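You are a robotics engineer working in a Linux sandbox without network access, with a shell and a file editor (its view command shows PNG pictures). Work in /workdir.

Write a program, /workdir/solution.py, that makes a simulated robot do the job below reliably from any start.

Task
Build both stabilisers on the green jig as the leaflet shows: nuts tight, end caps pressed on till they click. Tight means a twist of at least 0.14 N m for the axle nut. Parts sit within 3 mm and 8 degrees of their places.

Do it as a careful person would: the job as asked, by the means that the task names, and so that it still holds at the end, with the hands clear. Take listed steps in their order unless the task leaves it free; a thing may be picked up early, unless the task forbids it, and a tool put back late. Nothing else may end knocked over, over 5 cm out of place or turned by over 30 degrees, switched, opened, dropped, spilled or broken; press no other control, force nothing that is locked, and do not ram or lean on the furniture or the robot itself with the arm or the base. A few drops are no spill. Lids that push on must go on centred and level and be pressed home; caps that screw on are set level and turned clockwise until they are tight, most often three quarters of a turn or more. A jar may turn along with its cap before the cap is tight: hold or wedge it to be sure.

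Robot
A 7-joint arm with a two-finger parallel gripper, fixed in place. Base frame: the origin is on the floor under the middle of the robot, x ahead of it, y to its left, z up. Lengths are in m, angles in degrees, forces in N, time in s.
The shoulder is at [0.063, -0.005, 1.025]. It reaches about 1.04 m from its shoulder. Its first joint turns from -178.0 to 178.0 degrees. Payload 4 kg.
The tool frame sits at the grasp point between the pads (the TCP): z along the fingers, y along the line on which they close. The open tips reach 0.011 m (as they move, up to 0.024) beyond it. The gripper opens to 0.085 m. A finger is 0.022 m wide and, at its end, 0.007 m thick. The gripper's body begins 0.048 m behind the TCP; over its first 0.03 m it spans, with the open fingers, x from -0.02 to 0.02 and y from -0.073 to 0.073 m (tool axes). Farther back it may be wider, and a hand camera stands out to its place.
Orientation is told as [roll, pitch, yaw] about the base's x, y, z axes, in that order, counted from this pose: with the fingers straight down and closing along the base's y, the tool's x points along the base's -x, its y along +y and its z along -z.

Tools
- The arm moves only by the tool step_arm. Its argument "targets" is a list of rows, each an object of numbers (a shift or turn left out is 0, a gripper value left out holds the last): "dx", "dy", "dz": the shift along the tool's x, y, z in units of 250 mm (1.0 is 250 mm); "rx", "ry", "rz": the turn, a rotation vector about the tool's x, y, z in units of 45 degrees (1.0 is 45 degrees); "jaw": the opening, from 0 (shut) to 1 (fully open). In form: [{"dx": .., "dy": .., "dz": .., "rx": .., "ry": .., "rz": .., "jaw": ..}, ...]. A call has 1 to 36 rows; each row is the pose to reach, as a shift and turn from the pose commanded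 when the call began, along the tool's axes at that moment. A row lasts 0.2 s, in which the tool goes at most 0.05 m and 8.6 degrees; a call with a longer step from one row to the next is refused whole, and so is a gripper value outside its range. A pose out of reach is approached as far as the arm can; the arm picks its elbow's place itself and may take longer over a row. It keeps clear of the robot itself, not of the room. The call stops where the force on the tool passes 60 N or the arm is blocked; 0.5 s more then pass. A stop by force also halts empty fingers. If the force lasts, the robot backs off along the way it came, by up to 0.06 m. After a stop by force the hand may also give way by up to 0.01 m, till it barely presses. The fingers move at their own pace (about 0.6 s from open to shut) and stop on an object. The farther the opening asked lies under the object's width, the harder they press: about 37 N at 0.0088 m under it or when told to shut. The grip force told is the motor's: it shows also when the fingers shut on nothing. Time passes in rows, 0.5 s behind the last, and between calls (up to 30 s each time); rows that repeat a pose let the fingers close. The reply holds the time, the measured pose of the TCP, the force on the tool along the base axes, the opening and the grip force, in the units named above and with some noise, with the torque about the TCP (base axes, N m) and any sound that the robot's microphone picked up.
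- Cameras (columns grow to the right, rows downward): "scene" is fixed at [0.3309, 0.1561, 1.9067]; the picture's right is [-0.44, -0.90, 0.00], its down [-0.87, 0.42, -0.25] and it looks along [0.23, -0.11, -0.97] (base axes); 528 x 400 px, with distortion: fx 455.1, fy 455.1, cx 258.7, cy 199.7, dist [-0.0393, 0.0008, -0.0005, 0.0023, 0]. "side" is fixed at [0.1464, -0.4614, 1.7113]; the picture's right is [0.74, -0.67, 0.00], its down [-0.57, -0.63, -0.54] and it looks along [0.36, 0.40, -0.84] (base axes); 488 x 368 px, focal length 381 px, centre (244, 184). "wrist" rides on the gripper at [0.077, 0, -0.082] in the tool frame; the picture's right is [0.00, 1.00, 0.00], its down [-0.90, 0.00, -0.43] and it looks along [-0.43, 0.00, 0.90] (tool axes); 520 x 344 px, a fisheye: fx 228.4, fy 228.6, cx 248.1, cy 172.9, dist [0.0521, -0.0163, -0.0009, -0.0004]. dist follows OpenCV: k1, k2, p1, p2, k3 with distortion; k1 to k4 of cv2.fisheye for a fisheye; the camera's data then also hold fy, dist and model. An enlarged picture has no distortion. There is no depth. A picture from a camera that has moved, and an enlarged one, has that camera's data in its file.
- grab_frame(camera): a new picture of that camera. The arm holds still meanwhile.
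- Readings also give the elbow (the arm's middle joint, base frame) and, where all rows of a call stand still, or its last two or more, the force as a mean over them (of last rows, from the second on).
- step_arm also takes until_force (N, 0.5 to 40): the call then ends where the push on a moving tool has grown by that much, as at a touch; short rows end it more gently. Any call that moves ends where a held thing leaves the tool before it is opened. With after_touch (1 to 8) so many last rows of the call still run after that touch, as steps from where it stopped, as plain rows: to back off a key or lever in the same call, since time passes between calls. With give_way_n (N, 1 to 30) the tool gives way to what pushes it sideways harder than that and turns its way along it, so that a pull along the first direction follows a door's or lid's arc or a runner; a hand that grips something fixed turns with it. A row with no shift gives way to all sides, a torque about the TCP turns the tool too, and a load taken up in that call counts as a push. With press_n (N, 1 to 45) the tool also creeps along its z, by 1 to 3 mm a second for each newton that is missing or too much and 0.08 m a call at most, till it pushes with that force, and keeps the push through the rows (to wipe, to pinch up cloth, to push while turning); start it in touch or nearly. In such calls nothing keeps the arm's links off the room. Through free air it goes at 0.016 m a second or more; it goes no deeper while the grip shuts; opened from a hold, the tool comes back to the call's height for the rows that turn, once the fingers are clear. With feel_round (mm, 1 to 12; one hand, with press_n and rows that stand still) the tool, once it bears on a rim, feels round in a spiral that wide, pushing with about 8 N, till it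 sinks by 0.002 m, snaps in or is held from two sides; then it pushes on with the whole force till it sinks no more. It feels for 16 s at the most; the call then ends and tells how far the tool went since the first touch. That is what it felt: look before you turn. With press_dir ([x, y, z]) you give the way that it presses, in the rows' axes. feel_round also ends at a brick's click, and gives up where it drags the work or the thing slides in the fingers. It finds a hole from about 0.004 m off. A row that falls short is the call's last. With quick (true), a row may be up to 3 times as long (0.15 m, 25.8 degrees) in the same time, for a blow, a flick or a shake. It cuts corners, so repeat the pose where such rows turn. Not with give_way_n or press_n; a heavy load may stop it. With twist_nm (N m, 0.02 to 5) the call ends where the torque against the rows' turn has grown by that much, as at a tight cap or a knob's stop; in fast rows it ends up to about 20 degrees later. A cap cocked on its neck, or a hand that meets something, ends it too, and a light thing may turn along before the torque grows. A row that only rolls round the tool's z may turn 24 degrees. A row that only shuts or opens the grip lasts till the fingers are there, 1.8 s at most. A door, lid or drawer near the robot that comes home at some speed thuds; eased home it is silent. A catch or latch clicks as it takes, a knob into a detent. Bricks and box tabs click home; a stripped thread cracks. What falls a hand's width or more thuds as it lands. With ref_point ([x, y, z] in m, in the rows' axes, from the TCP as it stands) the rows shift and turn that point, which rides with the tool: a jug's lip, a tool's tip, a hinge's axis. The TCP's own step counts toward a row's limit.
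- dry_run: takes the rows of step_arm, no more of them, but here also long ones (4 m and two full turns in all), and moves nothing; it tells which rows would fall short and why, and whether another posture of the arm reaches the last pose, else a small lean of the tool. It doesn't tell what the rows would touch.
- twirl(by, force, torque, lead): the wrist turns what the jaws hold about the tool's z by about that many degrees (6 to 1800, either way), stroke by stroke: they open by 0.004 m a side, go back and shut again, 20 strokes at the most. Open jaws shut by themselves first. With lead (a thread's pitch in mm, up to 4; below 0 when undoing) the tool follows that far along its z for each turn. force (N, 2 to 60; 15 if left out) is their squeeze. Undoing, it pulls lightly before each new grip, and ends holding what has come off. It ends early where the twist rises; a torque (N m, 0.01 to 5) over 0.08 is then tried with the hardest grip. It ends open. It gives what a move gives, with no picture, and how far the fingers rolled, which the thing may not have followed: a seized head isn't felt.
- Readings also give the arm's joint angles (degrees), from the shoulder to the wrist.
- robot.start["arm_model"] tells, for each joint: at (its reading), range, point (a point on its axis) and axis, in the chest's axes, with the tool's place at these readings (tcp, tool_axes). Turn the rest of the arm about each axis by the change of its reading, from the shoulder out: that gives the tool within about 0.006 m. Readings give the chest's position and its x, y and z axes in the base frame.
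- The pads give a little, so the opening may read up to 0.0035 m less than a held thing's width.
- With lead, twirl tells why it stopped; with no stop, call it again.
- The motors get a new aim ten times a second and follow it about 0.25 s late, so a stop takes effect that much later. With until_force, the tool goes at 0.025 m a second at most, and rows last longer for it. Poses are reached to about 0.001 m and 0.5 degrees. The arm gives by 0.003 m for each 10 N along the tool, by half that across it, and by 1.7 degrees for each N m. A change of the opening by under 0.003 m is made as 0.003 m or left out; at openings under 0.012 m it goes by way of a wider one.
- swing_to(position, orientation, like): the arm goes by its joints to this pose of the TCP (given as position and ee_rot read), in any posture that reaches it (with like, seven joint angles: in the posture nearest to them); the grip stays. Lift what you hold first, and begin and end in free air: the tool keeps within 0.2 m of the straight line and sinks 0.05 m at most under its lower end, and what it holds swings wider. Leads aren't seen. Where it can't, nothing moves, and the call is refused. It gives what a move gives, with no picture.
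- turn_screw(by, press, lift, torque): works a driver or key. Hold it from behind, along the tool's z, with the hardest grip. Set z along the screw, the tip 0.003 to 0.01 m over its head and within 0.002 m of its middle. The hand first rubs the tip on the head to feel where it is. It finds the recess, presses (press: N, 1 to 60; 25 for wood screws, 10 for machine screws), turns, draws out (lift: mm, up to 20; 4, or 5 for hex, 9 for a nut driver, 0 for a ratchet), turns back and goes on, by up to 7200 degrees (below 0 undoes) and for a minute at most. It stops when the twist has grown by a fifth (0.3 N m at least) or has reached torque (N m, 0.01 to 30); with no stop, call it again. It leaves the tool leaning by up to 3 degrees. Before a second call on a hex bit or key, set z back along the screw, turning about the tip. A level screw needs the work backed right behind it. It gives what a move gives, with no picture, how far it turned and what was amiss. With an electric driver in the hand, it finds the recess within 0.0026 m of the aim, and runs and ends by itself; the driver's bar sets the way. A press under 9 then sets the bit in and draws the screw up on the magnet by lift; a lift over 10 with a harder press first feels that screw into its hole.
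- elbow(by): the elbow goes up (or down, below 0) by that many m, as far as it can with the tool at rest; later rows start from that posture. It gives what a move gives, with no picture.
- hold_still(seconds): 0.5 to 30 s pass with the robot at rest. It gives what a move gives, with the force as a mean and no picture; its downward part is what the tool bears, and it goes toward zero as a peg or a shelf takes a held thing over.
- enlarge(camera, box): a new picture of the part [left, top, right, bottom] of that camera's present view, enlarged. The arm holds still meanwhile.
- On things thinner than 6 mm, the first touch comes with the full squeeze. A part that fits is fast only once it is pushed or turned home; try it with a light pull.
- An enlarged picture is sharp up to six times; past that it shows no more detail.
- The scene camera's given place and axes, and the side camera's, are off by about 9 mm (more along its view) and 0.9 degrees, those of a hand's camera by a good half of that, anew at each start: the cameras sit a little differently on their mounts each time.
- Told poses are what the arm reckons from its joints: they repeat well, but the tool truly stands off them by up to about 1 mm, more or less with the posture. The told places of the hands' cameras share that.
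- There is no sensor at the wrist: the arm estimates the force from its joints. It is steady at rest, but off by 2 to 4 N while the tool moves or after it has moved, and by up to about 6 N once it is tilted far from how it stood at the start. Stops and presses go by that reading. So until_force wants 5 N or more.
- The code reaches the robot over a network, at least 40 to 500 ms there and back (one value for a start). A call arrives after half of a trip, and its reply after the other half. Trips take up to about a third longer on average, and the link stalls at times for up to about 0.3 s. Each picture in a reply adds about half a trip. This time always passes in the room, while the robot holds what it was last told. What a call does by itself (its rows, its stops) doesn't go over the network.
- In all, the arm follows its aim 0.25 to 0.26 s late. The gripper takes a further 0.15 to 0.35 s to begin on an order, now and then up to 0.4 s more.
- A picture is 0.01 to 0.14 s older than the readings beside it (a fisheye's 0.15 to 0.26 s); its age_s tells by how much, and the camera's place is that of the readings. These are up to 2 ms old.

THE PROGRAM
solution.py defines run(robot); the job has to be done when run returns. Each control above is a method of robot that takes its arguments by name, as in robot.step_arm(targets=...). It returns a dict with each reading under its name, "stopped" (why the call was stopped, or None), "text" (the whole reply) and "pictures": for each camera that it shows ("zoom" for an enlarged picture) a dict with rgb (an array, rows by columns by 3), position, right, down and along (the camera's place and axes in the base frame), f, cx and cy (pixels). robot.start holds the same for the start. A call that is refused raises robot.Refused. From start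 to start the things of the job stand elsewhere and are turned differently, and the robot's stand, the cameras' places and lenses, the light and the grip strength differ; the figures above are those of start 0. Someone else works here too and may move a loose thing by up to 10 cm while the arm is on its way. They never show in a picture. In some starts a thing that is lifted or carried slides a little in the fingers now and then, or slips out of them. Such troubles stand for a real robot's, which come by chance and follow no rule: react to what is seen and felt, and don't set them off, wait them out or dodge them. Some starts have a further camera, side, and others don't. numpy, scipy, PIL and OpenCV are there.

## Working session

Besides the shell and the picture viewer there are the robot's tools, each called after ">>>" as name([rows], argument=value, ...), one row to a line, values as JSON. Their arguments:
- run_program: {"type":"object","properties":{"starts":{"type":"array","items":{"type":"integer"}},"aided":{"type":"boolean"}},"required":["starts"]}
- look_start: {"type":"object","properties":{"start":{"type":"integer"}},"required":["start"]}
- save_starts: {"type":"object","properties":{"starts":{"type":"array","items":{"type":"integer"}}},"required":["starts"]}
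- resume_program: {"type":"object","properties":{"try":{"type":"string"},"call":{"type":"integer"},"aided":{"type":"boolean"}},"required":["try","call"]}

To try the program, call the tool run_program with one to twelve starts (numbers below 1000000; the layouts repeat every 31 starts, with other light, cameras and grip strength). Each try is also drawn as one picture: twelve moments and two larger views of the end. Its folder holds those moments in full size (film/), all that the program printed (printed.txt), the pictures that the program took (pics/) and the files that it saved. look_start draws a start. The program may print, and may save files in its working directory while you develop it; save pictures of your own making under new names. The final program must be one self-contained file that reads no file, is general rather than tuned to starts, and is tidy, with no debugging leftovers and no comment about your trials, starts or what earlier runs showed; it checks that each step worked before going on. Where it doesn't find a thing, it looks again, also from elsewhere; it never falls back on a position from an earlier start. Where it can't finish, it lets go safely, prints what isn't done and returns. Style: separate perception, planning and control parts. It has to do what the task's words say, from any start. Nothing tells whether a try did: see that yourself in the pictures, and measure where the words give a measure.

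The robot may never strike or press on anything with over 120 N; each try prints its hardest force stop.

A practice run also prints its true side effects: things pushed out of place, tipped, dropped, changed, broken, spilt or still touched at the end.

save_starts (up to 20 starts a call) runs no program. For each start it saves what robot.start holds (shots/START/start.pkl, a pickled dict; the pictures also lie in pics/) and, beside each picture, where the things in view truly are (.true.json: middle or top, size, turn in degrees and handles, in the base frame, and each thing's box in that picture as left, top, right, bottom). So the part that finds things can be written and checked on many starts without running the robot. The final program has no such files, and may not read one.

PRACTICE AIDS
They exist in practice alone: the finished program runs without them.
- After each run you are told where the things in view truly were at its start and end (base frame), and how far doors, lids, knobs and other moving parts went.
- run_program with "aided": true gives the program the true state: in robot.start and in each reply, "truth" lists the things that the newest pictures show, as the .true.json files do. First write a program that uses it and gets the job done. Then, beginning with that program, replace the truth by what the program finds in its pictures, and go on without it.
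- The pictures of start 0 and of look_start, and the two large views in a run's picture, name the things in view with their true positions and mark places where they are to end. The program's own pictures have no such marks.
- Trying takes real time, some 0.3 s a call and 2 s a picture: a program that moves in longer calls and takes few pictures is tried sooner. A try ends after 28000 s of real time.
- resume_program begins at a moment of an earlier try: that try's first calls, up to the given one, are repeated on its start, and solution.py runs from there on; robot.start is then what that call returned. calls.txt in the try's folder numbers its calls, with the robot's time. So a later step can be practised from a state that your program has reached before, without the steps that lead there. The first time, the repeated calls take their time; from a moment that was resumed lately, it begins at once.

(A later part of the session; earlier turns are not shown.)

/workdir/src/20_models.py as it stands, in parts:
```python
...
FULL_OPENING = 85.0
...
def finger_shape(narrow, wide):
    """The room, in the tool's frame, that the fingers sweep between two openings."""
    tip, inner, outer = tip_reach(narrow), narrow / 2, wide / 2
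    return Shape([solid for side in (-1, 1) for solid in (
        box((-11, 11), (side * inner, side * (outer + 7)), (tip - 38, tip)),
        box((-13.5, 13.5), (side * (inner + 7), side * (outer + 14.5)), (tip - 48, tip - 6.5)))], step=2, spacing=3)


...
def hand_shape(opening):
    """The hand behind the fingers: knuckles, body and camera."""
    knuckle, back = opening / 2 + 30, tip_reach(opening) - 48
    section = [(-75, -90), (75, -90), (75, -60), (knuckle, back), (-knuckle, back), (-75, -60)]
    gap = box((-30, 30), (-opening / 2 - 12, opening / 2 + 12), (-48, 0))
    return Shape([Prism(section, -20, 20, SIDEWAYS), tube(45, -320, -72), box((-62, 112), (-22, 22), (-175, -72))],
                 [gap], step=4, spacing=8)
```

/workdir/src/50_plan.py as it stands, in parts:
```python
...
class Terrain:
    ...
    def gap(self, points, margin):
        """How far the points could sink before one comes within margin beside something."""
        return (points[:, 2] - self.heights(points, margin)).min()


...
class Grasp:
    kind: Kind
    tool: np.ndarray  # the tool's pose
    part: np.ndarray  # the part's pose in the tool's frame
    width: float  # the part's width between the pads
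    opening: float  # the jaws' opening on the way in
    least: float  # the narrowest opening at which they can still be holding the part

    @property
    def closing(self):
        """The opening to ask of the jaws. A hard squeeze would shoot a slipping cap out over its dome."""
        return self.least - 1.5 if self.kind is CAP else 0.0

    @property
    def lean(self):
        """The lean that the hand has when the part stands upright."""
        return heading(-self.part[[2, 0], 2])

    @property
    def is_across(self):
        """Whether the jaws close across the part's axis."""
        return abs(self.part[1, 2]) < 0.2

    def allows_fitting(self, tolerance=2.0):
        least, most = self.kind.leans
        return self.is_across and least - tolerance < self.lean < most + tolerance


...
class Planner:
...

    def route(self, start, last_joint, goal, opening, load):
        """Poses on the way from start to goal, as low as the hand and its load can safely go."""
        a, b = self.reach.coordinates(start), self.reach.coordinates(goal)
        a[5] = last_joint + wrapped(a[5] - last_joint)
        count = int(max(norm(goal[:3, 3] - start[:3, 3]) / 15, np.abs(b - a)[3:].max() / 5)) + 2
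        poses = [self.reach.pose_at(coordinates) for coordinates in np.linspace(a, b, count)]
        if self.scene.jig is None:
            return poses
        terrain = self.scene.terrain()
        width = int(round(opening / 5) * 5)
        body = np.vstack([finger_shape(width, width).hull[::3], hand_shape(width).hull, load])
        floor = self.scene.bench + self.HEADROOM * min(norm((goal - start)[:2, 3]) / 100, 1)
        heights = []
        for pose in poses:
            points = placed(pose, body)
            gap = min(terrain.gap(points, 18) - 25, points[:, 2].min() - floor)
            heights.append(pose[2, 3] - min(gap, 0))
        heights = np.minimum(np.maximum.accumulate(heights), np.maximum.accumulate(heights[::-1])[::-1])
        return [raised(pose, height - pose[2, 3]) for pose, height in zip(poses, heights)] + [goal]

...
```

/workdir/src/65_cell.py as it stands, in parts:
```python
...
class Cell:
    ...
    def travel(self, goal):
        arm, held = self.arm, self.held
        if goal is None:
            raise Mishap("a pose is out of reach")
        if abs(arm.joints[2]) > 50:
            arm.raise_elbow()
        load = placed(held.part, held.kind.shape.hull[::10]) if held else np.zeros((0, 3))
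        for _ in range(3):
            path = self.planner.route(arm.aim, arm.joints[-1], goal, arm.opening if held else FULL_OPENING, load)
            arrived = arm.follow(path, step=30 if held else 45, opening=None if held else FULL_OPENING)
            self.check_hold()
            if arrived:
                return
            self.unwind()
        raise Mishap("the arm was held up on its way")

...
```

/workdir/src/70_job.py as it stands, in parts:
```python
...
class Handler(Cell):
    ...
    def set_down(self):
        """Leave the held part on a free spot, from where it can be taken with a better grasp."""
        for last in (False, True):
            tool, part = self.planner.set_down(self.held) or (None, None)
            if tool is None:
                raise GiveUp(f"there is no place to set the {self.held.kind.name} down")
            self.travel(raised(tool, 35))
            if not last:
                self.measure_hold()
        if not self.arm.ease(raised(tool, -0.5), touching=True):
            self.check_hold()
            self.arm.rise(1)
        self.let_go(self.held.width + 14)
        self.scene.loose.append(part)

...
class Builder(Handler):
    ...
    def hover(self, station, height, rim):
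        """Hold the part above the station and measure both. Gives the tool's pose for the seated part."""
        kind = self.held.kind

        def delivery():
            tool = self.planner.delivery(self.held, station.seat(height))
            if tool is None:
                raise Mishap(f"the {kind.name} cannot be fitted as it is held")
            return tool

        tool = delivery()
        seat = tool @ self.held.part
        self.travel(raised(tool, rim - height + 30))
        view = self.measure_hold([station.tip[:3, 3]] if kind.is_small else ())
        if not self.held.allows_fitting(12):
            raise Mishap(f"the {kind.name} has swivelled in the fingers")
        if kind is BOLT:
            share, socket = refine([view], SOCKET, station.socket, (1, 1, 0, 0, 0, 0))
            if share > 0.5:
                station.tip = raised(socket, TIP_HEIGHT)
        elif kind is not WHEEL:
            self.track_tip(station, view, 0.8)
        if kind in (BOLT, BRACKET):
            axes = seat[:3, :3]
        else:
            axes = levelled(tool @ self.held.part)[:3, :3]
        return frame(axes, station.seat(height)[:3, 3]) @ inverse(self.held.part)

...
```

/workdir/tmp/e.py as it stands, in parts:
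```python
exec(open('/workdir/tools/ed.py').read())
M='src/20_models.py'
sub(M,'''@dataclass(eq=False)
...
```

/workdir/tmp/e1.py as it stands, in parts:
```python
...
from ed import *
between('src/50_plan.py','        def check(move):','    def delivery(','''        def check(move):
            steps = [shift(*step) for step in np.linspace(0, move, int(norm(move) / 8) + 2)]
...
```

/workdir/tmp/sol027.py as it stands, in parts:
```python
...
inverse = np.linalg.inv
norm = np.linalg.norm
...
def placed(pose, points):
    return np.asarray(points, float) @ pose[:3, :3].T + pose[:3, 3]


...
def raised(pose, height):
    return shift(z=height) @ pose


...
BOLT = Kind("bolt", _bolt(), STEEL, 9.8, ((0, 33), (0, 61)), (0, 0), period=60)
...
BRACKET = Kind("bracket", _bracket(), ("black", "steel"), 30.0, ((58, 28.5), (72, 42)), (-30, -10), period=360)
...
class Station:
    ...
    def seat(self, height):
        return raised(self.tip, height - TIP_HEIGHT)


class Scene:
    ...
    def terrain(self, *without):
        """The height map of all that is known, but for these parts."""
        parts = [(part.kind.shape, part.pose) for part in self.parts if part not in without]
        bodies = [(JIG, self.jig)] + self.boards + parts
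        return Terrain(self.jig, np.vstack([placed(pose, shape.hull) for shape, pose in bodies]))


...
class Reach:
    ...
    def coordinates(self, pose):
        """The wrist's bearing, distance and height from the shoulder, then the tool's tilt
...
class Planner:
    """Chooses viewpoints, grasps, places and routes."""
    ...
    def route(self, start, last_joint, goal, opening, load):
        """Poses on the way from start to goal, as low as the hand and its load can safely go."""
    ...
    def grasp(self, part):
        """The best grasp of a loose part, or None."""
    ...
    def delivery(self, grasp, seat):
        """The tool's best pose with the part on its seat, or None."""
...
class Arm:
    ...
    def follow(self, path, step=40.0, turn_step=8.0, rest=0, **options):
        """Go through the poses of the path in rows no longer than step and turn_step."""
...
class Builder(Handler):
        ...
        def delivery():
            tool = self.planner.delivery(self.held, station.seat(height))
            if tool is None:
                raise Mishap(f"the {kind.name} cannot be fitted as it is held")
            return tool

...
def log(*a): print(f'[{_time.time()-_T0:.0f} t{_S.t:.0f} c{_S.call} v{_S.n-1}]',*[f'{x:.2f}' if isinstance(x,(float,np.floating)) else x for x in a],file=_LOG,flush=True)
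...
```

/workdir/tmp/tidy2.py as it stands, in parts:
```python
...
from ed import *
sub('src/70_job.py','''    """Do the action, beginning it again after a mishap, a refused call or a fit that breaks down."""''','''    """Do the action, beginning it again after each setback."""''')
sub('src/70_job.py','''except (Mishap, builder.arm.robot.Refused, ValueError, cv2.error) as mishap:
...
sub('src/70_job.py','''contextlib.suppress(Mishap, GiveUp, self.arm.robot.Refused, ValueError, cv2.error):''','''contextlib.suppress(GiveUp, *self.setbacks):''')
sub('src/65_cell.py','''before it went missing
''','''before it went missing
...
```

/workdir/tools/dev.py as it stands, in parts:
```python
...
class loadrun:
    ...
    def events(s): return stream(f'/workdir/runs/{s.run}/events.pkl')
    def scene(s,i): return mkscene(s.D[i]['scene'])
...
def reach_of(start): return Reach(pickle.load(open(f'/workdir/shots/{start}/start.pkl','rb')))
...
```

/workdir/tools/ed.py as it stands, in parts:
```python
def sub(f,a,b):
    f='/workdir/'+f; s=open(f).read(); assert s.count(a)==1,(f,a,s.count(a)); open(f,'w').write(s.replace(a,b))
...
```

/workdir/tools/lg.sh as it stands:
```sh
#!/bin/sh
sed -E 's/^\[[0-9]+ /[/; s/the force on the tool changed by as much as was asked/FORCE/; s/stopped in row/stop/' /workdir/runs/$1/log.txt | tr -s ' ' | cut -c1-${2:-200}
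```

View /workdir/tmp/a.png

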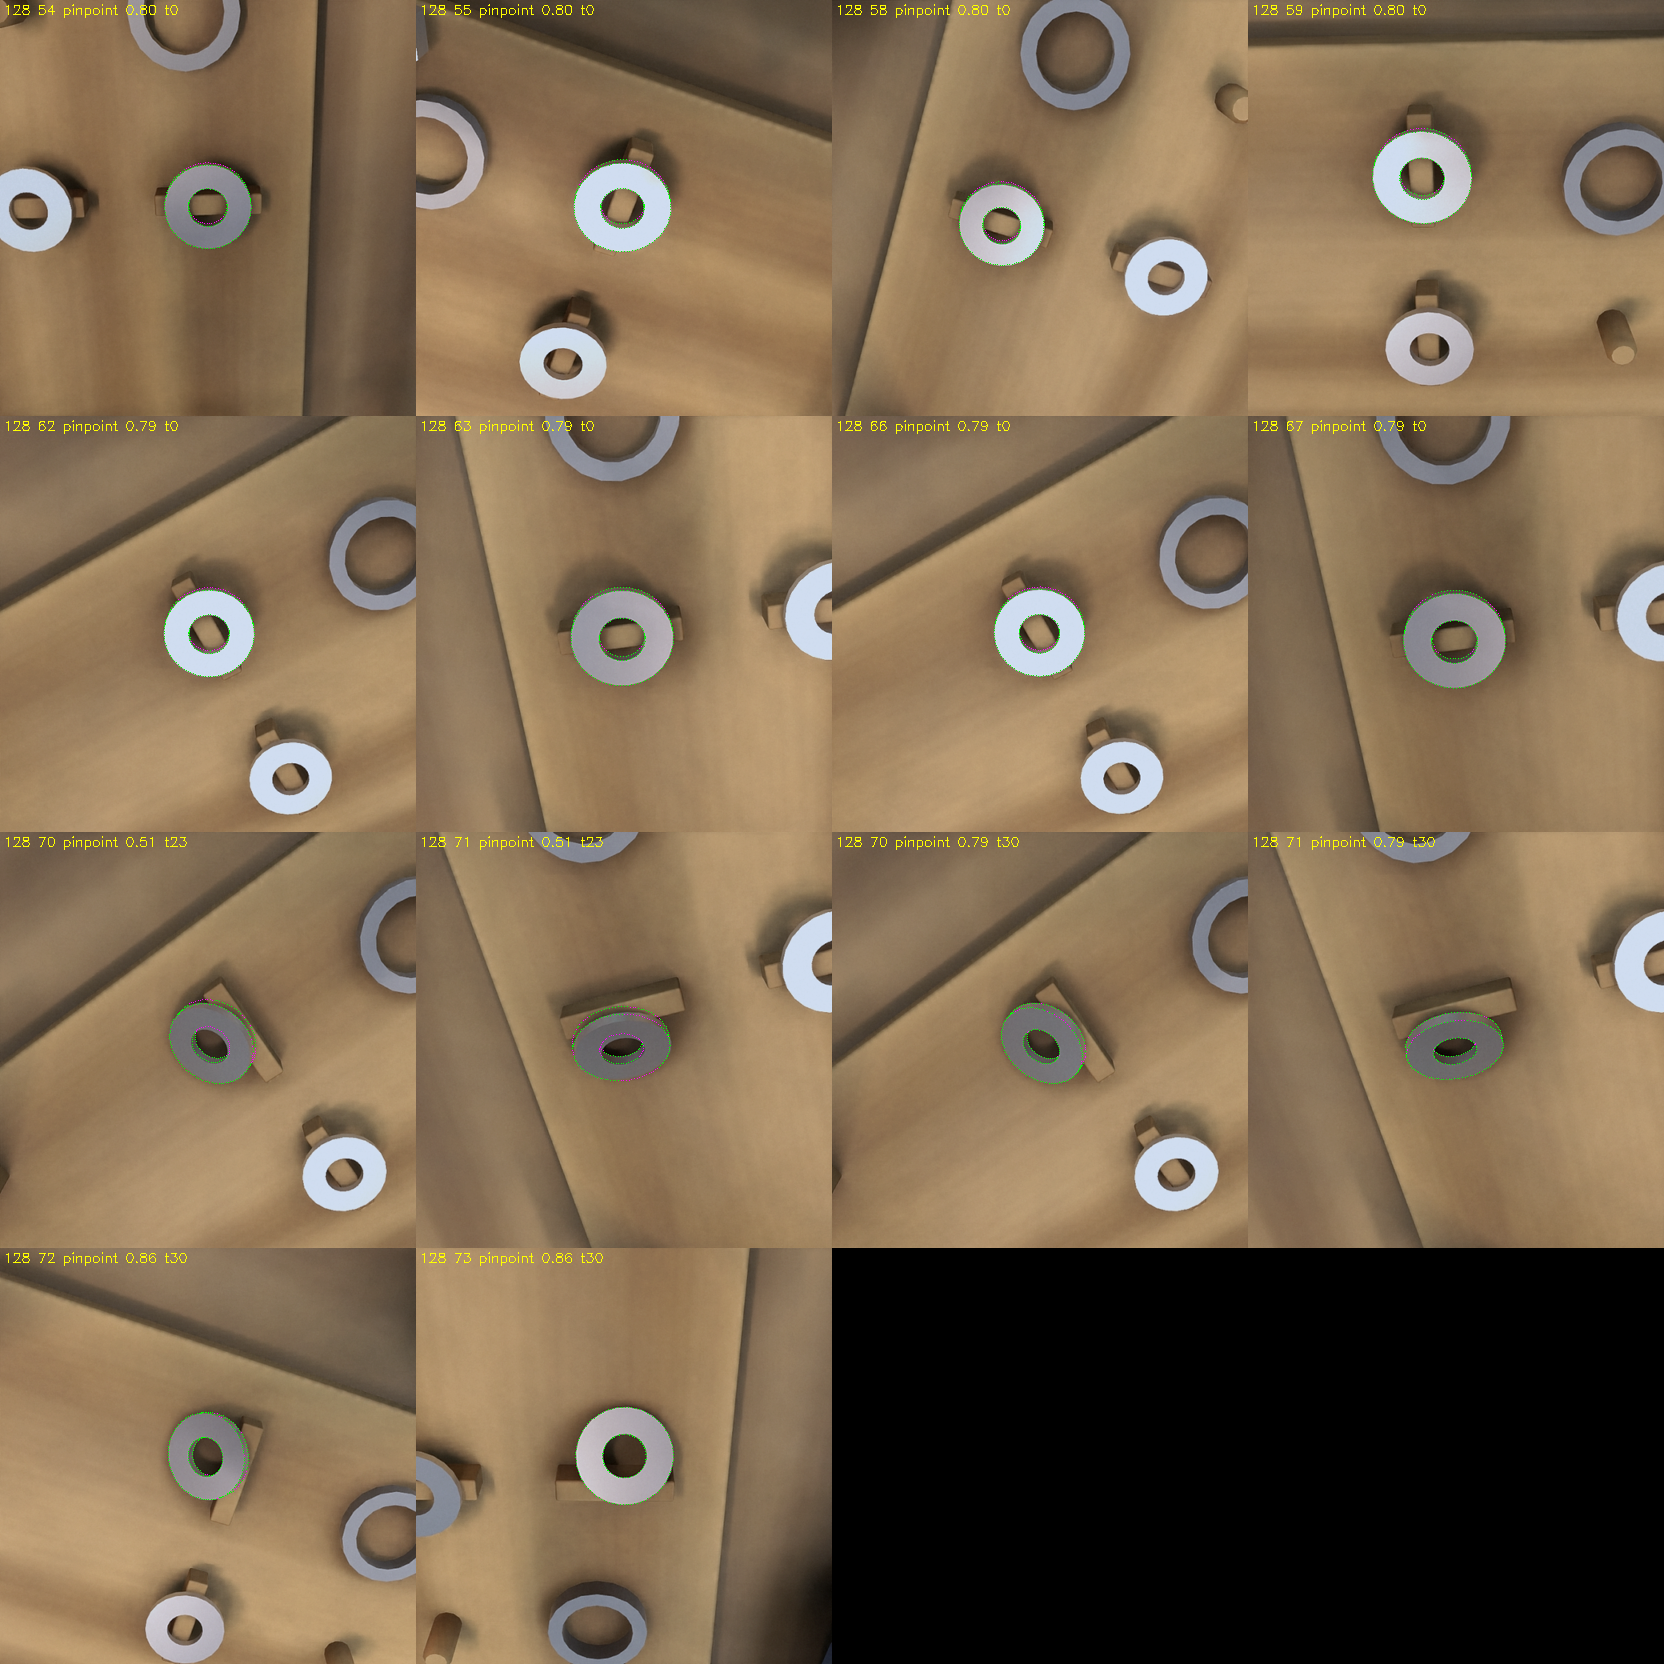

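```bash
cd /workdir && tools/lg.sh 027_start128 170 | awk '/ c(8[0-9]|9[0-9]|1[0-9][0-9]|2[0-3][0-9]) /' | grep -v "  *head\|socket" | sed -n 8,62p; tools/lg.sh 027_start128 420 | grep -m1 found; cat tools/show.py
```

```text
[t169 c103 v32] let go at [ 71.9 -48.7 0.8] tilt 0.33 [0.3 0.1 1.7]
[t175 c108 v33] tip 0.50 [-0.3 0. ]
[t175 c108 v33] onbolt bolt 0.71 [-0. 0. 0.5 0. -0.1 0. ]
[t175 c108 v33] FIT bush left
[t185 c114 v35] pinpoint bush 0.84@-338,-128 z -9.64 [-0.2 -0.4 0.3]
[t195 c120 v35] picked lean -0.40 [-0.5 0. 42.1] op 13.90 20.70 [81.1 62.2 -0.3 44. 0.1 73.5 7.1]
[t200 c123 v36] held bush 0.65 [ 0. 0.2 0.1 -0.3 0.1 -0. ]
[t200 c123 v36] tip 0.51 [-0.2 0.1]
[t205 c127 v36] enter True [-0.1 -0.1 -4.4] [-0.4 -0.5 0.2]
[t209 c128 v36] let go at [-72.4 -48.2 9.8] tilt 0.17 [-0.2 1.1 0.6]
[t214 c133 v37] tip 0.49 [-0.4 -0.3]
[t214 c133 v37] onbolt bush 0.79 [-0. 0.5 1.5 -0.1 0.1 0. ]
[t214 c133 v37] FIT bush right
[t225 c139 v39] pinpoint bush 0.87@343,-99 z -9.38 [-1.6 11.9 0.6]
[t235 c145 v39] picked lean 0.00 [-1.1 0. 42.8] op 13.90 21.40 [ 23.7 56.5 11.9 56.9 -10.6 67.6 4.3]
[t240 c148 v40] held bush 0.78 [-0.7 0.1 0.9 0.5 0.8 -0. ]
[t240 c148 v40] tip 0.49 [-0.3 0. ]
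[t246 c152 v40] enter True [ 0.4 0.1 -5.1] [-0.7 0.8 -0.8]
[t248 c153 v40] said: stop 2: FORCE; the commanded pose now lies on the row's line, as far along as the tool got [0.3 1.9 0.3] op 13.90
[t249 c154 v40] said: stop 1: FORCE; the commanded pose now lies on the row's line, as far along as the tool got [-2.6 1.1 1.3] op 13.60
[t250 c155 v40] let go at [ 72.6 -48.2 56.6] tilt 0.08 [-2.1 0.8 0.9]
[t255 c160 v41] tip 0.26 [-0.3 -0.6]
[t255 c160 v41] onbolt bush 0.94 [ 0.9 -0.6 49.5 0. 0.2 0. ]
[t255 c160 v41] MISHAP the bush is stuck above its seat
[t255 c160 v41] FIT bush right
[t266 c166 v43] pinpoint bush 0.91@72,-48 z 58.22 [-0.2 -0. -0.3]
[t278 c171 v43] picked lean 0.10 [ 0.2 -0. 42.7] op 13.90 20.40 [ 52.1 51.1 19.6 56.6 -15.6 74.7 -49.3]
[t282 c174 v44] held bush 0.70 [-0.6 0.1 0.3 0.2 -0.1 -0. ]
[t282 c174 v44] tip 0.49 [-0.4 -0.5]
[t288 c178 v44] enter True [-0.1 -0.3 -4.2] [-2.5 1.1 0.3]
[t291 c179 v44] let go at [ 71.6 -48.5 9.7] tilt 0.15 [0.3 0.9 2.1]
[t297 c184 v45] tip 0.47 [-0.5 -0.5]
[t297 c184 v45] onbolt bush 0.79 [ 0.8 0.9 3.9 -0.2 0.2 -0. ]
[t297 c184 v45] FIT wheel left
[t305 c190 v47] pinpoint wheel 0.81@-461,-121 z -9.48 [ 0.1 -0.7 0.1]
[t316 c195 v47] picked lean -14.70 [-10.1 0. 47.7] op 31.90 20.40 [88.4 63.6 0.7 41.5 -1.3 60.2 2. ]
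[t321 c198 v48] held wheel 0.75 [ 0.1 0.3 -0.4 -0.2 -0.3 -0. ]
[t330 c202 v48] enter True [ 0.9 0.2 -4.8] [-0.6 -0.2 -0.2]
[t335 c205 v48] enter True [ 0.3 -0. -4.4] [ 0.3 -0.2 -0.3]
[t337 c206 v48] let go at [-71.7 -48. 15.1] tilt 0.11 [-0.7 0.4 -0.9]
[t342 c211 v49] tip 0.60 [-0.6 -0.5]
[t342 c211 v49] onbolt wheel 0.83 [ 0.3 -0.1 0.7 -0.4 0.3 -0.2]
[t342 c211 v49] FIT wheel right
[t352 c217 v51] pinpoint wheel 0.77@451,-135 z -9.27 [-4.2 10.1 0.4]
[t367 c223 v51] picked lean 0.00 [ 0. 0. 48.3] op 30.40 20.80 [ 14.1 60.2 14.8 48.1 -13.6 73.1 7.2]
[t372 c226 v52] held wheel 0.73 [-0.6 0.2 0.4 -0.1 -0.1 -0. ]
[t382 c230 v52] enter True [ 0. -0.1 -4.3] [-1. 1. -1.4]
[t390 c235 v52] wiggle dab dz -0.10 [-1.7 -0.9 7.2]
[t394 c237 v52] wiggle dab dz -0.30 [-3.3 -0.7 5.8]
[t397 c239 v52] wiggle dab dz 0.10 [-1.7 -0.6 7.2]
[t71 c56 v23] found 14 views 18 bracket 0.83@-191,-119 bracket 0.79@205,-105 wheel 0.79@461,-139 wheel 0.73@-461,-120 washer 0.96@301,-109 washer 0.96@299,-59 washer 0.96@-286,-127 washer 0.95@-286,-77 nut 0.88@-352,-57 spacer 0.85@8,-224 cap 0.83@245,-236 spacer 0.81@-150,-237 cap 0.80@-251,-258 bolt 0.76@256,-78 bolt 0.74@-74,-217 bush 0.70@353,-106 nut 0.70@367,-232 bush 0.63@-338,-128
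exec(open('/workdir/tools/dev.py').read())
import re
# show.py pattern scale cols run[:a:b]...   raw views
pat,k,cols=sys.argv[1],float(sys.argv[2]),int(sys.argv[3]); ims=[]
for r in sys.argv[4:]:
    r,*ab=r.split(':'); ab=[int(x) for x in ab] or [0,9999]; V=loadrun(r)
    for i in range(ab[0],min(ab[-1]+1,len(V))):
        if re.search(pat,V.D[i]['tag']):
            v=V[i]; im=cv2.resize(overlay(v,[]),None,fx=k,fy=k,interpolation=cv2.INTER_AREA); cv2.putText(im,f'{r[-3:]} {i} {v.tag}',(3,14),0,.45,(0,255,255),1); ims.append(im)
sheet(ims,'/workdir/tmp/a.png',cols)
```

```bash
cd /workdir && tools/lg.sh 027_start128 170 | awk '/ c(8[0-9]|9[0-9]) /' | head -6; echo; tools/lg.sh 027_start137 420 | grep -m1 found; tools/lg.sh 027_start137 150 | awk '/ c(5[7-9]|[6-9][0-9]|1[0-9][0-9]|2[0-9][0-9]) /' | grep -v "  *head\|socket\|FIT\| tip" | sed 's/; the commanded pose.*got//' | head -64; ls runs/027_start128/film | head -3
```

```text
[t137 c82 v28] tip 0.51 [-0.5 -0. ]
[t137 c82 v28] onbolt bolt 0.74 [-0.2 0.2 0.3 0.1 -0. 0. ]
[t137 c82 v28] FIT bolt right
[t146 c88 v30] head 15.00
[t146 c88 v30] pinpoint bolt 0.72@256,-78 z -8.88 [-0.2 -0.3 0.6]
[t158 c94 v30] picked lean 0.00 [ 0.2 -0. 57.8] op 9.60 20.10 [ 35.6 53.9 20.2 61.1 -17.6 67.7 -24.9]

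[t65 c59 v24] found 14 views 18 bracket 0.80@200,-112 wheel 0.78/t11@-517,-141 bracket 0.76@-205,-116 wheel 0.64/t9@440,-217 washer 0.96@-298,-70 washer 0.95@295,-71 nut 0.83@540,-99 spacer 0.83@250,-228 washer 0.83@-300,-119 spacer 0.79@-76,-177 washer 0.78@295,-121 bolt 0.72@76,-136 cap 0.69@43,-194 cap 0.68@299,-185 nut 0.59@-283,-261 bush 0.58@347,-121 bush 0.52@-352,-117 bolt 0.50/t98@-347,-257
[t65 c59 v24] found 14 views 18 bracket 0.80@200,-112 wheel 0.78/t11@-517,-141 bracket 0.76@-205,-116 wheel 0.64/t9@440,-217 washer 0.96@-298,-70 wash
[t103 c65 v26] pinpoint bolt 0.55/t98@-348,-257 z -9.62 [-0.8 0.1 -1.5]
[t103 c65 v26] found 2 views 1 bolt 0.59/t98@-348,-257
[t103 c65 v26] pinpoint bolt 0.56/t98@-348,-257 z -9.62 [ 0.1 0.1 -0.1]
[t121 c70 v26] picked lean -64.93 [-39.6 0. 43.3] op 9.60 31.80 [107.2 45. -6.3 103.2 65. 39.4 55. ]
[t127 c73 v27] held bolt 0.62 [-0.9 0.1 -0.4 -0.1 0.2 -0.1]
[t131 c76 v28] let go at [-398.4 -159.4 -8.7] tilt 2.55 [-3.4 -1.3 1.6]
[t133 c78 v28] set down bolt 1.00@-400,-159
[t143 c84 v30] pinpoint bolt 0.73@-398,-160 z -9.09 [ 0.6 -1.6 0.5]
[t153 c89 v30] picked lean -0.00 [-0.1 -0. 57.5] op 9.60 31.50 [88.8 57.5 -2.8 51.3 2.5 71.3 -1.6]
[t156 c90 v30] said: stop 15: the held thing left the tool; the commanded pose is now the measured one [-0.6 0.4 -0.1] op 0.00
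[t156 c90 v30] MISHAP the bolt slipped out of the fingers
[t158 c93 v31] onbolt bolt 0.08 [ 1.6 -1.8 4.3 -0.1 0.2 0. ]
[t158 c93 v31] MISHAP the bolt is not on the jig
[t161 c97 v33] found 2 views 1 spacer 0.79@-75,-177
[t188 c125 v47] found 14 views 18 wheel 0.83/t10@-489,-129 bracket 0.81@200,-112 wheel 0.66/t10@440,-217 bracket 0.62@-167,-108 washer 0.94@295,-71 wa
[t226 c131 v49] pinpoint bolt 0.54/t96@-263,-41 z 2.23 [ 1.2 -0. 10.7]
[t226 c131 v49] found 2 views 1 bolt 0.54/t95@-264,-43
[t226 c131 v49] pinpoint bolt 0.54/t96@-263,-41 z 2.21 [2.1 0.9 7.2]
[t249 c135 v49] said: stop 1: FORCE [-1.5 0.6 1.8] op 26.10
[t250 c136 v49] said: stop 1: FORCE [0.1 0.4 1.3] op 26.10
[t253 c139 v49] MISHAP the fingers missed the bolt
[t257 c143 v51] found 2 views 5 washer 0.83@-266,-62 bush 0.73@-322,-109 washer 0.51@-270,-114 bracket 0.54/t6@-161,-111 bolt 0.46/t95@-262,-41
[t274 c149 v53] pinpoint bolt 0.55/t95@-263,-41 z 1.56 [-0.7 1.5 11.9]
[t274 c149 v53] found 2 views 1 bolt 0.55/t95@-264,-43
[t274 c149 v53] pinpoint bolt 0.55/t95@-263,-41 z 1.61 [1.8 1.2 6.8]
[t299 c153 v53] said: stop 1: FORCE [-0.9 0.8 1.1] op 26.10
[t300 c154 v53] said: stop 1: FORCE [-1. 0.9 1.4] op 26.10
[t303 c157 v53] MISHAP the fingers missed the bolt
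[t307 c161 v55] found 2 views 5 washer 0.77@-267,-62 bush 0.72@-322,-109 washer 0.45@-269,-114 bracket 0.50/t4@-160,-115 bolt 0.47/t95@-261,-41
[t326 c167 v57] pinpoint bolt 0.56/t95@-263,-40 z 2.67 [-0.5 1.6 12.1]
[t326 c167 v57] found 2 views 1 bolt 0.55/t95@-264,-43
[t326 c167 v57] pinpoint bolt 0.56/t95@-263,-40 z 2.73 [2.5 1.1 8.5]
[t350 c173 v57] MISHAP the fingers missed the bolt
[t354 c177 v59] found 2 views 5 bush 0.71@-322,-109 washer 0.46@-267,-62 bracket 0.53/t5@-161,-111 bolt 0.44/t95@-261,-41 washer 0.38/t17@-269,-113
[t373 c183 v61] pinpoint bolt 0.55/t95@-263,-40 z 2.20 [-0.6 2. 12.1]
[t373 c183 v61] found 2 views 1 bolt 0.54/t97@-262,-40
[t373 c183 v61] pinpoint bolt 0.55/t95@-263,-40 z 2.20 [-0.9 1. 7.2]
[t396 c187 v61] said: stop 1: FORCE [-1.1 -0.2 2.6] op 26.10
[t399 c190 v61] MISHAP the fingers missed the bolt
[t403 c194 v63] found 2 views 5 bush 0.72@-322,-109 bracket 0.55/t6@-161,-111 bolt 0.43/t95@-261,-41 washer 0.37/t10@-267,-61 washer 0.34/t20@-269,-11
[t427 c200 v65] pinpoint bolt 0.56/t96@-263,-41 z 1.95 [-0.7 1.6 11.3]
[t427 c200 v65] found 2 views 1 bolt 0.54/t95@-264,-43
[t427 c200 v65] pinpoint bolt 0.56/t96@-263,-41 z 1.95 [2.2 1.1 7.7]
[t450 c206 v65] picked lean -100.17 [-61.2 0. 13.6] op 9.60 31.90 [ 63. 73.1 -36.6 29.7 24.4 85.8 40.3]
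[t466 c209 v66] held bolt 0.51 [-0.7 0.5 -0.1 -0.2 0. -0.7]
[t476 c211 v67] said: out of reach, approached as far as the arm can: row 1 [-1.4 0.3 0.1] op 9.60
[t476 c211 v67] elbow [ 37.8 78.2 77.2 33.5 -83.1 97.4 113.8] [ 29.2 69.6 26.1 32.6 -35.5 83.6 106.1]
[t479 c213 v67] said: stop 1: FORCE [-0.6 1.3 1.5] op 9.60
[t480 c214 v67] let go at [322.6 28.8 -9.4] tilt 89.15 [-0.3 1.2 0.4]
[t483 c216 v67] set down bolt 1.00/t90@279,39
[t491 c222 v69] pinpoint bolt 0.55/t95@270,28 z -9.84 [-15. -1.5 -3.4]
[t491 c222 v69] found 2 views 1 bolt 0.52/t97@269,28
[t491 c222 v69] pinpoint bolt 0.36/t97@269,28 z -8.31 [-0. 0.1 0. ]
[t509 c228 v71] pinpoint bolt 0.56/t95@270,28 z -9.84 [ 0.2 -0.3 -0. ]
[t509 c228 v71] found 2 views 1 bolt 0.55/t95@270,28
[t509 c228 v71] pinpoint bolt 0.55/t95@270,28 z -9.22 [ 0.1 -0.1 -0. ]
[t527 c233 v71] picked lean -99.83 [-43.8 -0. 11.2] op 9.60 31.50 [ 33.6 65.9 28.2 44.5 -32. 74.5 93.7]
[t535 c236 v72] held bolt 0.40 [-0.5 0.1 0.4 0.1 -0.8 0.1]
[t545 c239 v73] let go at [322.1 30. -6. ] tilt 89.97 [-2. 2. 5.8]
[t548 c241 v73] set down bolt 1.00/t90@279,39
[t557 c247 v75] pinpoint bolt 0.50/t103@276,41 z 3.31 [-1.2 3.3 3.5]
[t557 c247 v75] found 2 views 1 bolt 0.58/t100@276,40
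[t557 c247 v75] pinpoint bolt 0.50/t103@276,41 z 3.28 [0.6 0.7 3.6]
00_0s.png
01_31s.png
02_70s.png
```

```bash
cd /workdir && tools/lg.sh 027_start128 170 | awk '/ c(9[5-9]|10[0-2]) /'; cat > tmp/q.py <<'E'
exec(open('/workdir/tools/dev.py').read())
for r,n in [('027_start128',30),('027_start137',30)]:
    V=loadrun(r); sc=V.scene(n); s=int(r.split('start')[1])%31; R=reach_of(s); P=Planner(R,sc)
    e=[e for e in V.events() if e['what']=='pinpoint' and e['views'][-1]==n][0]
    part=min((p for p in sc.loose if p.kind is BOLT),key=lambda p:norm(p.pose-e['pose'])); part.pose=e['pose']
    g=P.grasp(part); sc.loose.remove(part); st=sc.stations[r.endswith('8')]
    goal=raised(P.delivery(g,st.seat(1)),36.5); start=raised(g.tool,30)
    load=placed(g.part,BOLT.shape.hull[::10])
    path=P.route(start,R.coordinates(start)[5],goal,9.6,load)
    class A(Arm):
        def __init__(s): s.aim=start
        def _send(s,poses,**k): s.rows=poses
    a=A(); a.follow(path,step=30); J=inverse(sc.jig); T=sc.terrain()
    br=min((p for p in sc.loose if p.kind is BRACKET),key=lambda p:norm(p.middle-part.middle)); bp=placed(br.pose,BRACKET.shape.hull)
    print(r,'bracket',placed(J,bp).min(0),placed(J,bp).max(0))
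    for p in a.rows:
        pts=placed(p@g.part,BOLT.shape.hull); print('  ',placed(J,(p@g.part)[:3,3]).round(),round(R.coordinates(p)[5]),round(cdist(pts[::7],bp[::3]).min()),end=';')
    print()
E
python tmp/q.py; sed -n 88,97p runs/027_start137/calls.txt | tr '\n' ';'; ls runs/027_start128/film; python tools/show.py . 0.75 4 027_start128:29:33 027_start137:31:33
```

```text
[t162 c97 v31] held bolt 0.70 [ 0.7 0.3 27.4 -0.1 0.9 -0. ]
[t162 c98 v32] head -11.00
[t162 c98 v32] socket 0.78 [-0. 0.2]
[t168 c102 v32] enter True [-0.4 -0.6 -4.2] [ 0.9 -0.1 1.4]
027_start128 bracket [ 186.62 -189.21   -1.64] [225.16 -22.28  62.56]
   [257. -79.  51.] -35 26;   [257. -79.  81.] -35 35;   [234. -72.  88.] -30 26;   [210. -66.  88.] -24 25;   [185. -60.  88.] -19 25;   [160. -56.  83.] -13 29;   [135. -52.  83.] -8 49;   [109. -50.  83.] -2 72;   [ 84. -48.  83.] 4 96;   [ 72. -48.  67.] 6 105;   [ 72. -48.  37.] 6 105;
027_start137 bracket [-224.26 -199.67   -0.47] [-187.11  -32.93   63.73]
   [-398. -161.   50.] -1 171;   [-398. -161.   78.] -1 178;   [-378. -147.   83.] -2 157;   [-354. -132.   83.] -4 131;   [-329. -118.   83.] -6 105;   [-303. -105.   83.] -7 78;   [-277.  -94.   83.] -9 53;   [-250.  -83.   84.] -11 31;   [-224.  -74.   89.] -13 25;   [-196.  -67.   89.] -14 25;   [-168.  -60.   88.] -16 27;   [-141.  -55.   83.] -18 42;   [-113.  -51.   83.] -20 69;   [-84. -49.  83.] -22 96;   [-72. -48.  66.] -23 105;   [-72. -48.  37.] -23 105;
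88 151.2 s step_arm;89 152.7 s step_arm;90 156.2 s step_arm;91 157.4 s step_arm;92 158.4 s hold_still;93 158.5 s enlarge;94 160.1 s step_arm;95 161.2 s hold_still;96 161.2 s enlarge;97 161.3 s enlarge;00_0s.png
01_31s.png
02_70s.png
03_123s.png
04_175s.png
05_221s.png
06_308s.png
07_385s.png
08_529s.png
09_656s.png
10_870s.png
11_922s.png
```

View /workdir/tmp/a.png

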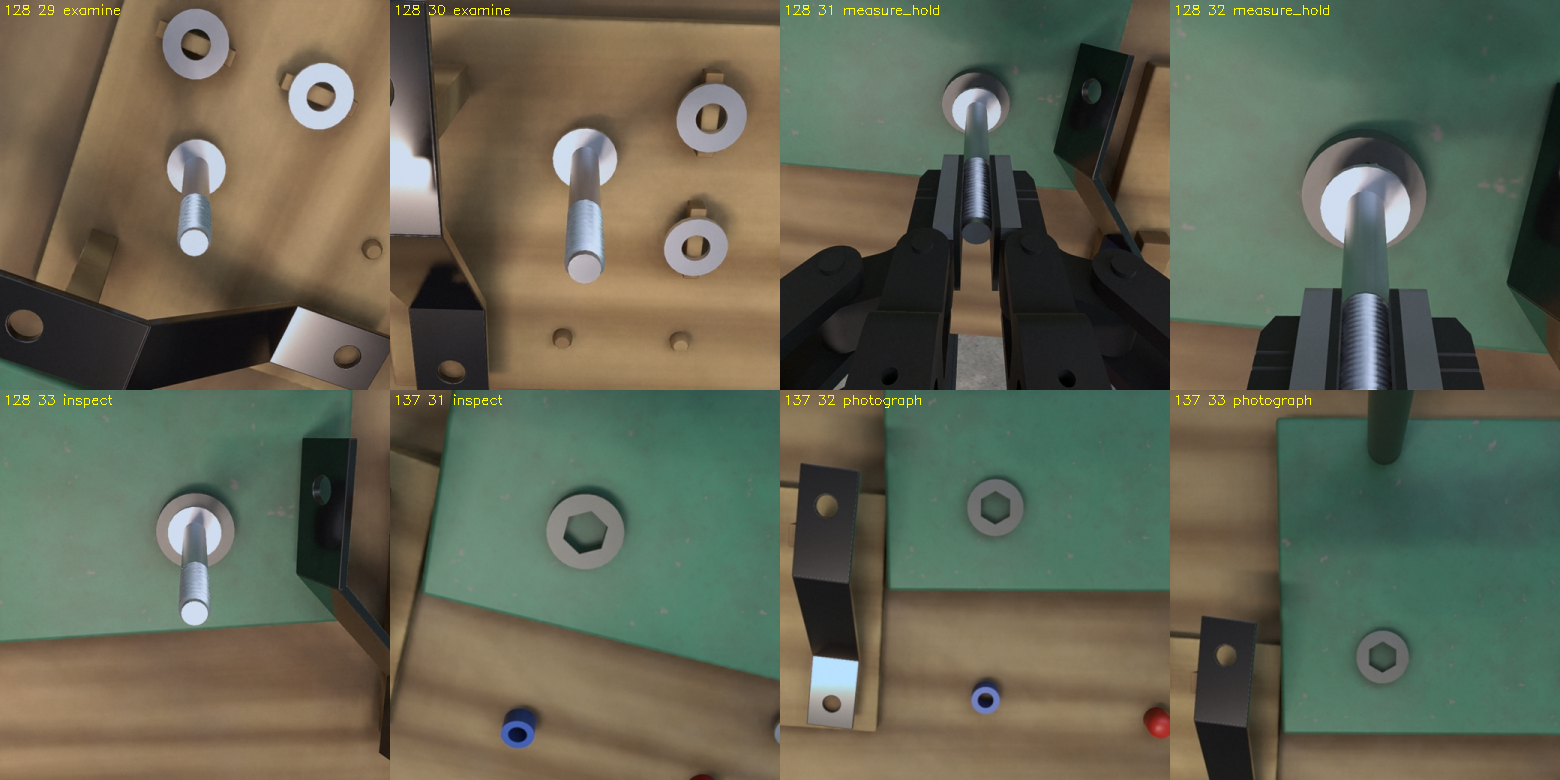

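```bash
cd /workdir && python - <<'E'
import glob,re
import numpy as np
for f in sorted(glob.glob('runs/0[12]*/log.txt')):
    if f[5:8] in('021','022'): continue
    for l in open(f):
        m=re.search(r' held (\w+) ([\d.]+) \[([^\]]*)\]',l)
        if m:
            v=np.array(m[3].split(),float)
            if np.linalg.norm(v[:3])>5 and float(m[2])>.45: print(f[5:-8],m[1],v[[0,2,4]].round().tolist(),end='; ')
exec(open('tools/ed.py').read())
sub('src/20_models.py','''    @property
    def steadiness(self):''','''    @property
    def clearance(self):
        """How high above things it is carried, which allows for its sliding down in the fingers."""
        return max(30.0, 0.6 * self.height)

    @property
    def steadiness(self):''')
sub('src/50_plan.py','''    def route(self, start, last_joint, goal, opening, load):''','''    def route(self, start, last_joint, goal, held):''')
sub('src/50_plan.py','''        width = int(round(opening / 5) * 5)
        body = np.vstack([finger_shape(width, width).hull[::3], hand_shape(width).hull, load])
''','''        width = int(round((held.width if held else FULL_OPENING) / 5) * 5)
        load = placed(held.part, held.kind.shape.hull[::10]) if held else np.zeros((0, 3))
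        body = np.vstack([finger_shape(width, width).hull[::3], hand_shape(width).hull, load])
        clearance = held.kind.clearance if held else 25
''')
sub('src/50_plan.py','''terrain.gap(points, 18) - 25, points''','''terrain.gap(points, 18) - clearance, points''')
sub('src/65_cell.py','''        load = placed(held.part, held.kind.shape.hull[::10]) if held else np.zeros((0, 3))
''','')
sub('src/65_cell.py','''goal, arm.opening if held else FULL_OPENING, load)''','''goal, held)''')
sub('src/70_job.py','''        self.travel(raised(tool, rim - height + 30))''','''        self.travel(raised(tool, rim - height + kind.clearance))''')
sub('src/70_job.py','''            self.travel(raised(tool, 35))
            if not last''','''            self.travel(raised(tool, self.held.kind.clearance + 5))
            if not last''')
E
tools/lg.sh 027_start137 150 | grep "picked\|set down\|let go" | sed -n 9,26p; python tools/ev.py 'pinpoint bolt' 0.7 4 027_start137:71:83
```

```text
017_start33 cap [-8.0, -1.0, -2.0]; 017_start33 cap [4.0, -12.0, -20.0]; 017_start36 bolt [-10.0, 18.0, -23.0]; 017_start41 cap [-5.0, 7.0, 40.0]; 017_start41 cap [-5.0, 9.0, 12.0]; 017_start45 bracket [-1.0, 7.0, 0.0]; 018_start47 washer [-6.0, -0.0, -0.0]; 023_start95 bolt [0.0, 25.0, 0.0]; 025_start107 bush [-4.0, 3.0, 2.0]; 025_start97 bush [3.0, 10.0, 4.0]; 025_start97 bracket [-1.0, 7.0, -0.0]; 027_start128 bolt [1.0, 27.0, 1.0]; 027_start132 spacer [-0.0, -6.0, -0.0]; 027_start141 bush [-0.0, 8.0, -1.0]; [t545 c239 v73] let go at [322.1 30. -6. ] tilt 89.97 [-2. 2. 5.8]
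[t548 c241 v73] set down bolt 1.00/t90@279,39
[t582 c253 v75] picked lean 100.41 [46.3 0. 11.1] op 9.60 32.10 [ 40.5 71.6 48.9 36. -43.2 82.6 -75.1]
[t591 c259 v77] let go at [315.4 15. -8.4] tilt 91.46 [-0.9 0.6 3.2]
[t594 c261 v77] set down bolt 1.00/t90@279,39
[t626 c273 v79] picked lean -94.93 [-47.3 0. 14.9] op 9.60 31.70 [ 33.6 68.1 24. 37.8 -22.6 77.2 75.6]
[t641 c279 v81] let go at [322.4 30. -6.8] tilt 90.21 [-0.5 1.9 4.1]
[t644 c281 v81] set down bolt 1.00/t90@280,40
[t662 c293 v83] picked lean -0.20 [-0. 0. 57.6] op 9.60 31.70 [ 66.5 42.2 37.3 96.3 -30.9 52.2 32. ]
[t672 c302 v85] let go at [-72.2 -47.7 1.4] tilt 0.41 [-0.4 0.8 1.4]
[t725 c325 v90] picked lean -75.02 [-45.3 0. 33.4] op 9.60 32.20 [ 44.6 73.9 34.5 29.3 -13. 83.8 82.7]
[t734 c331 v92] let go at [323.8 44.6 -8.4] tilt 90.85 [-1. 3.8 4.8]
[t736 c333 v92] set down bolt 1.00/t90@279,39
[t766 c344 v94] picked lean -80.05 [-43.7 0. 27.9] op 9.60 32.10 [ 49.3 64. 31. 54.2 -5.6 59.2 106.5]
[t774 c350 v96] let go at [323.2 45.4 -6.9] tilt 90.96 [-1.4 2.4 4.7]
[t777 c352 v96] set down bolt 1.00/t90@280,39
[t804 c364 v98] picked lean 89.92 [47. -0. 19.6] op 9.60 32.00 [ 51.4 69.9 56.4 49.9 -41.4 71.2 -53.5]
[t820 c371 v100] let go at [174.3 75.6 -10. ] tilt 88.91 [-0.4 1.1 0.9]
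```

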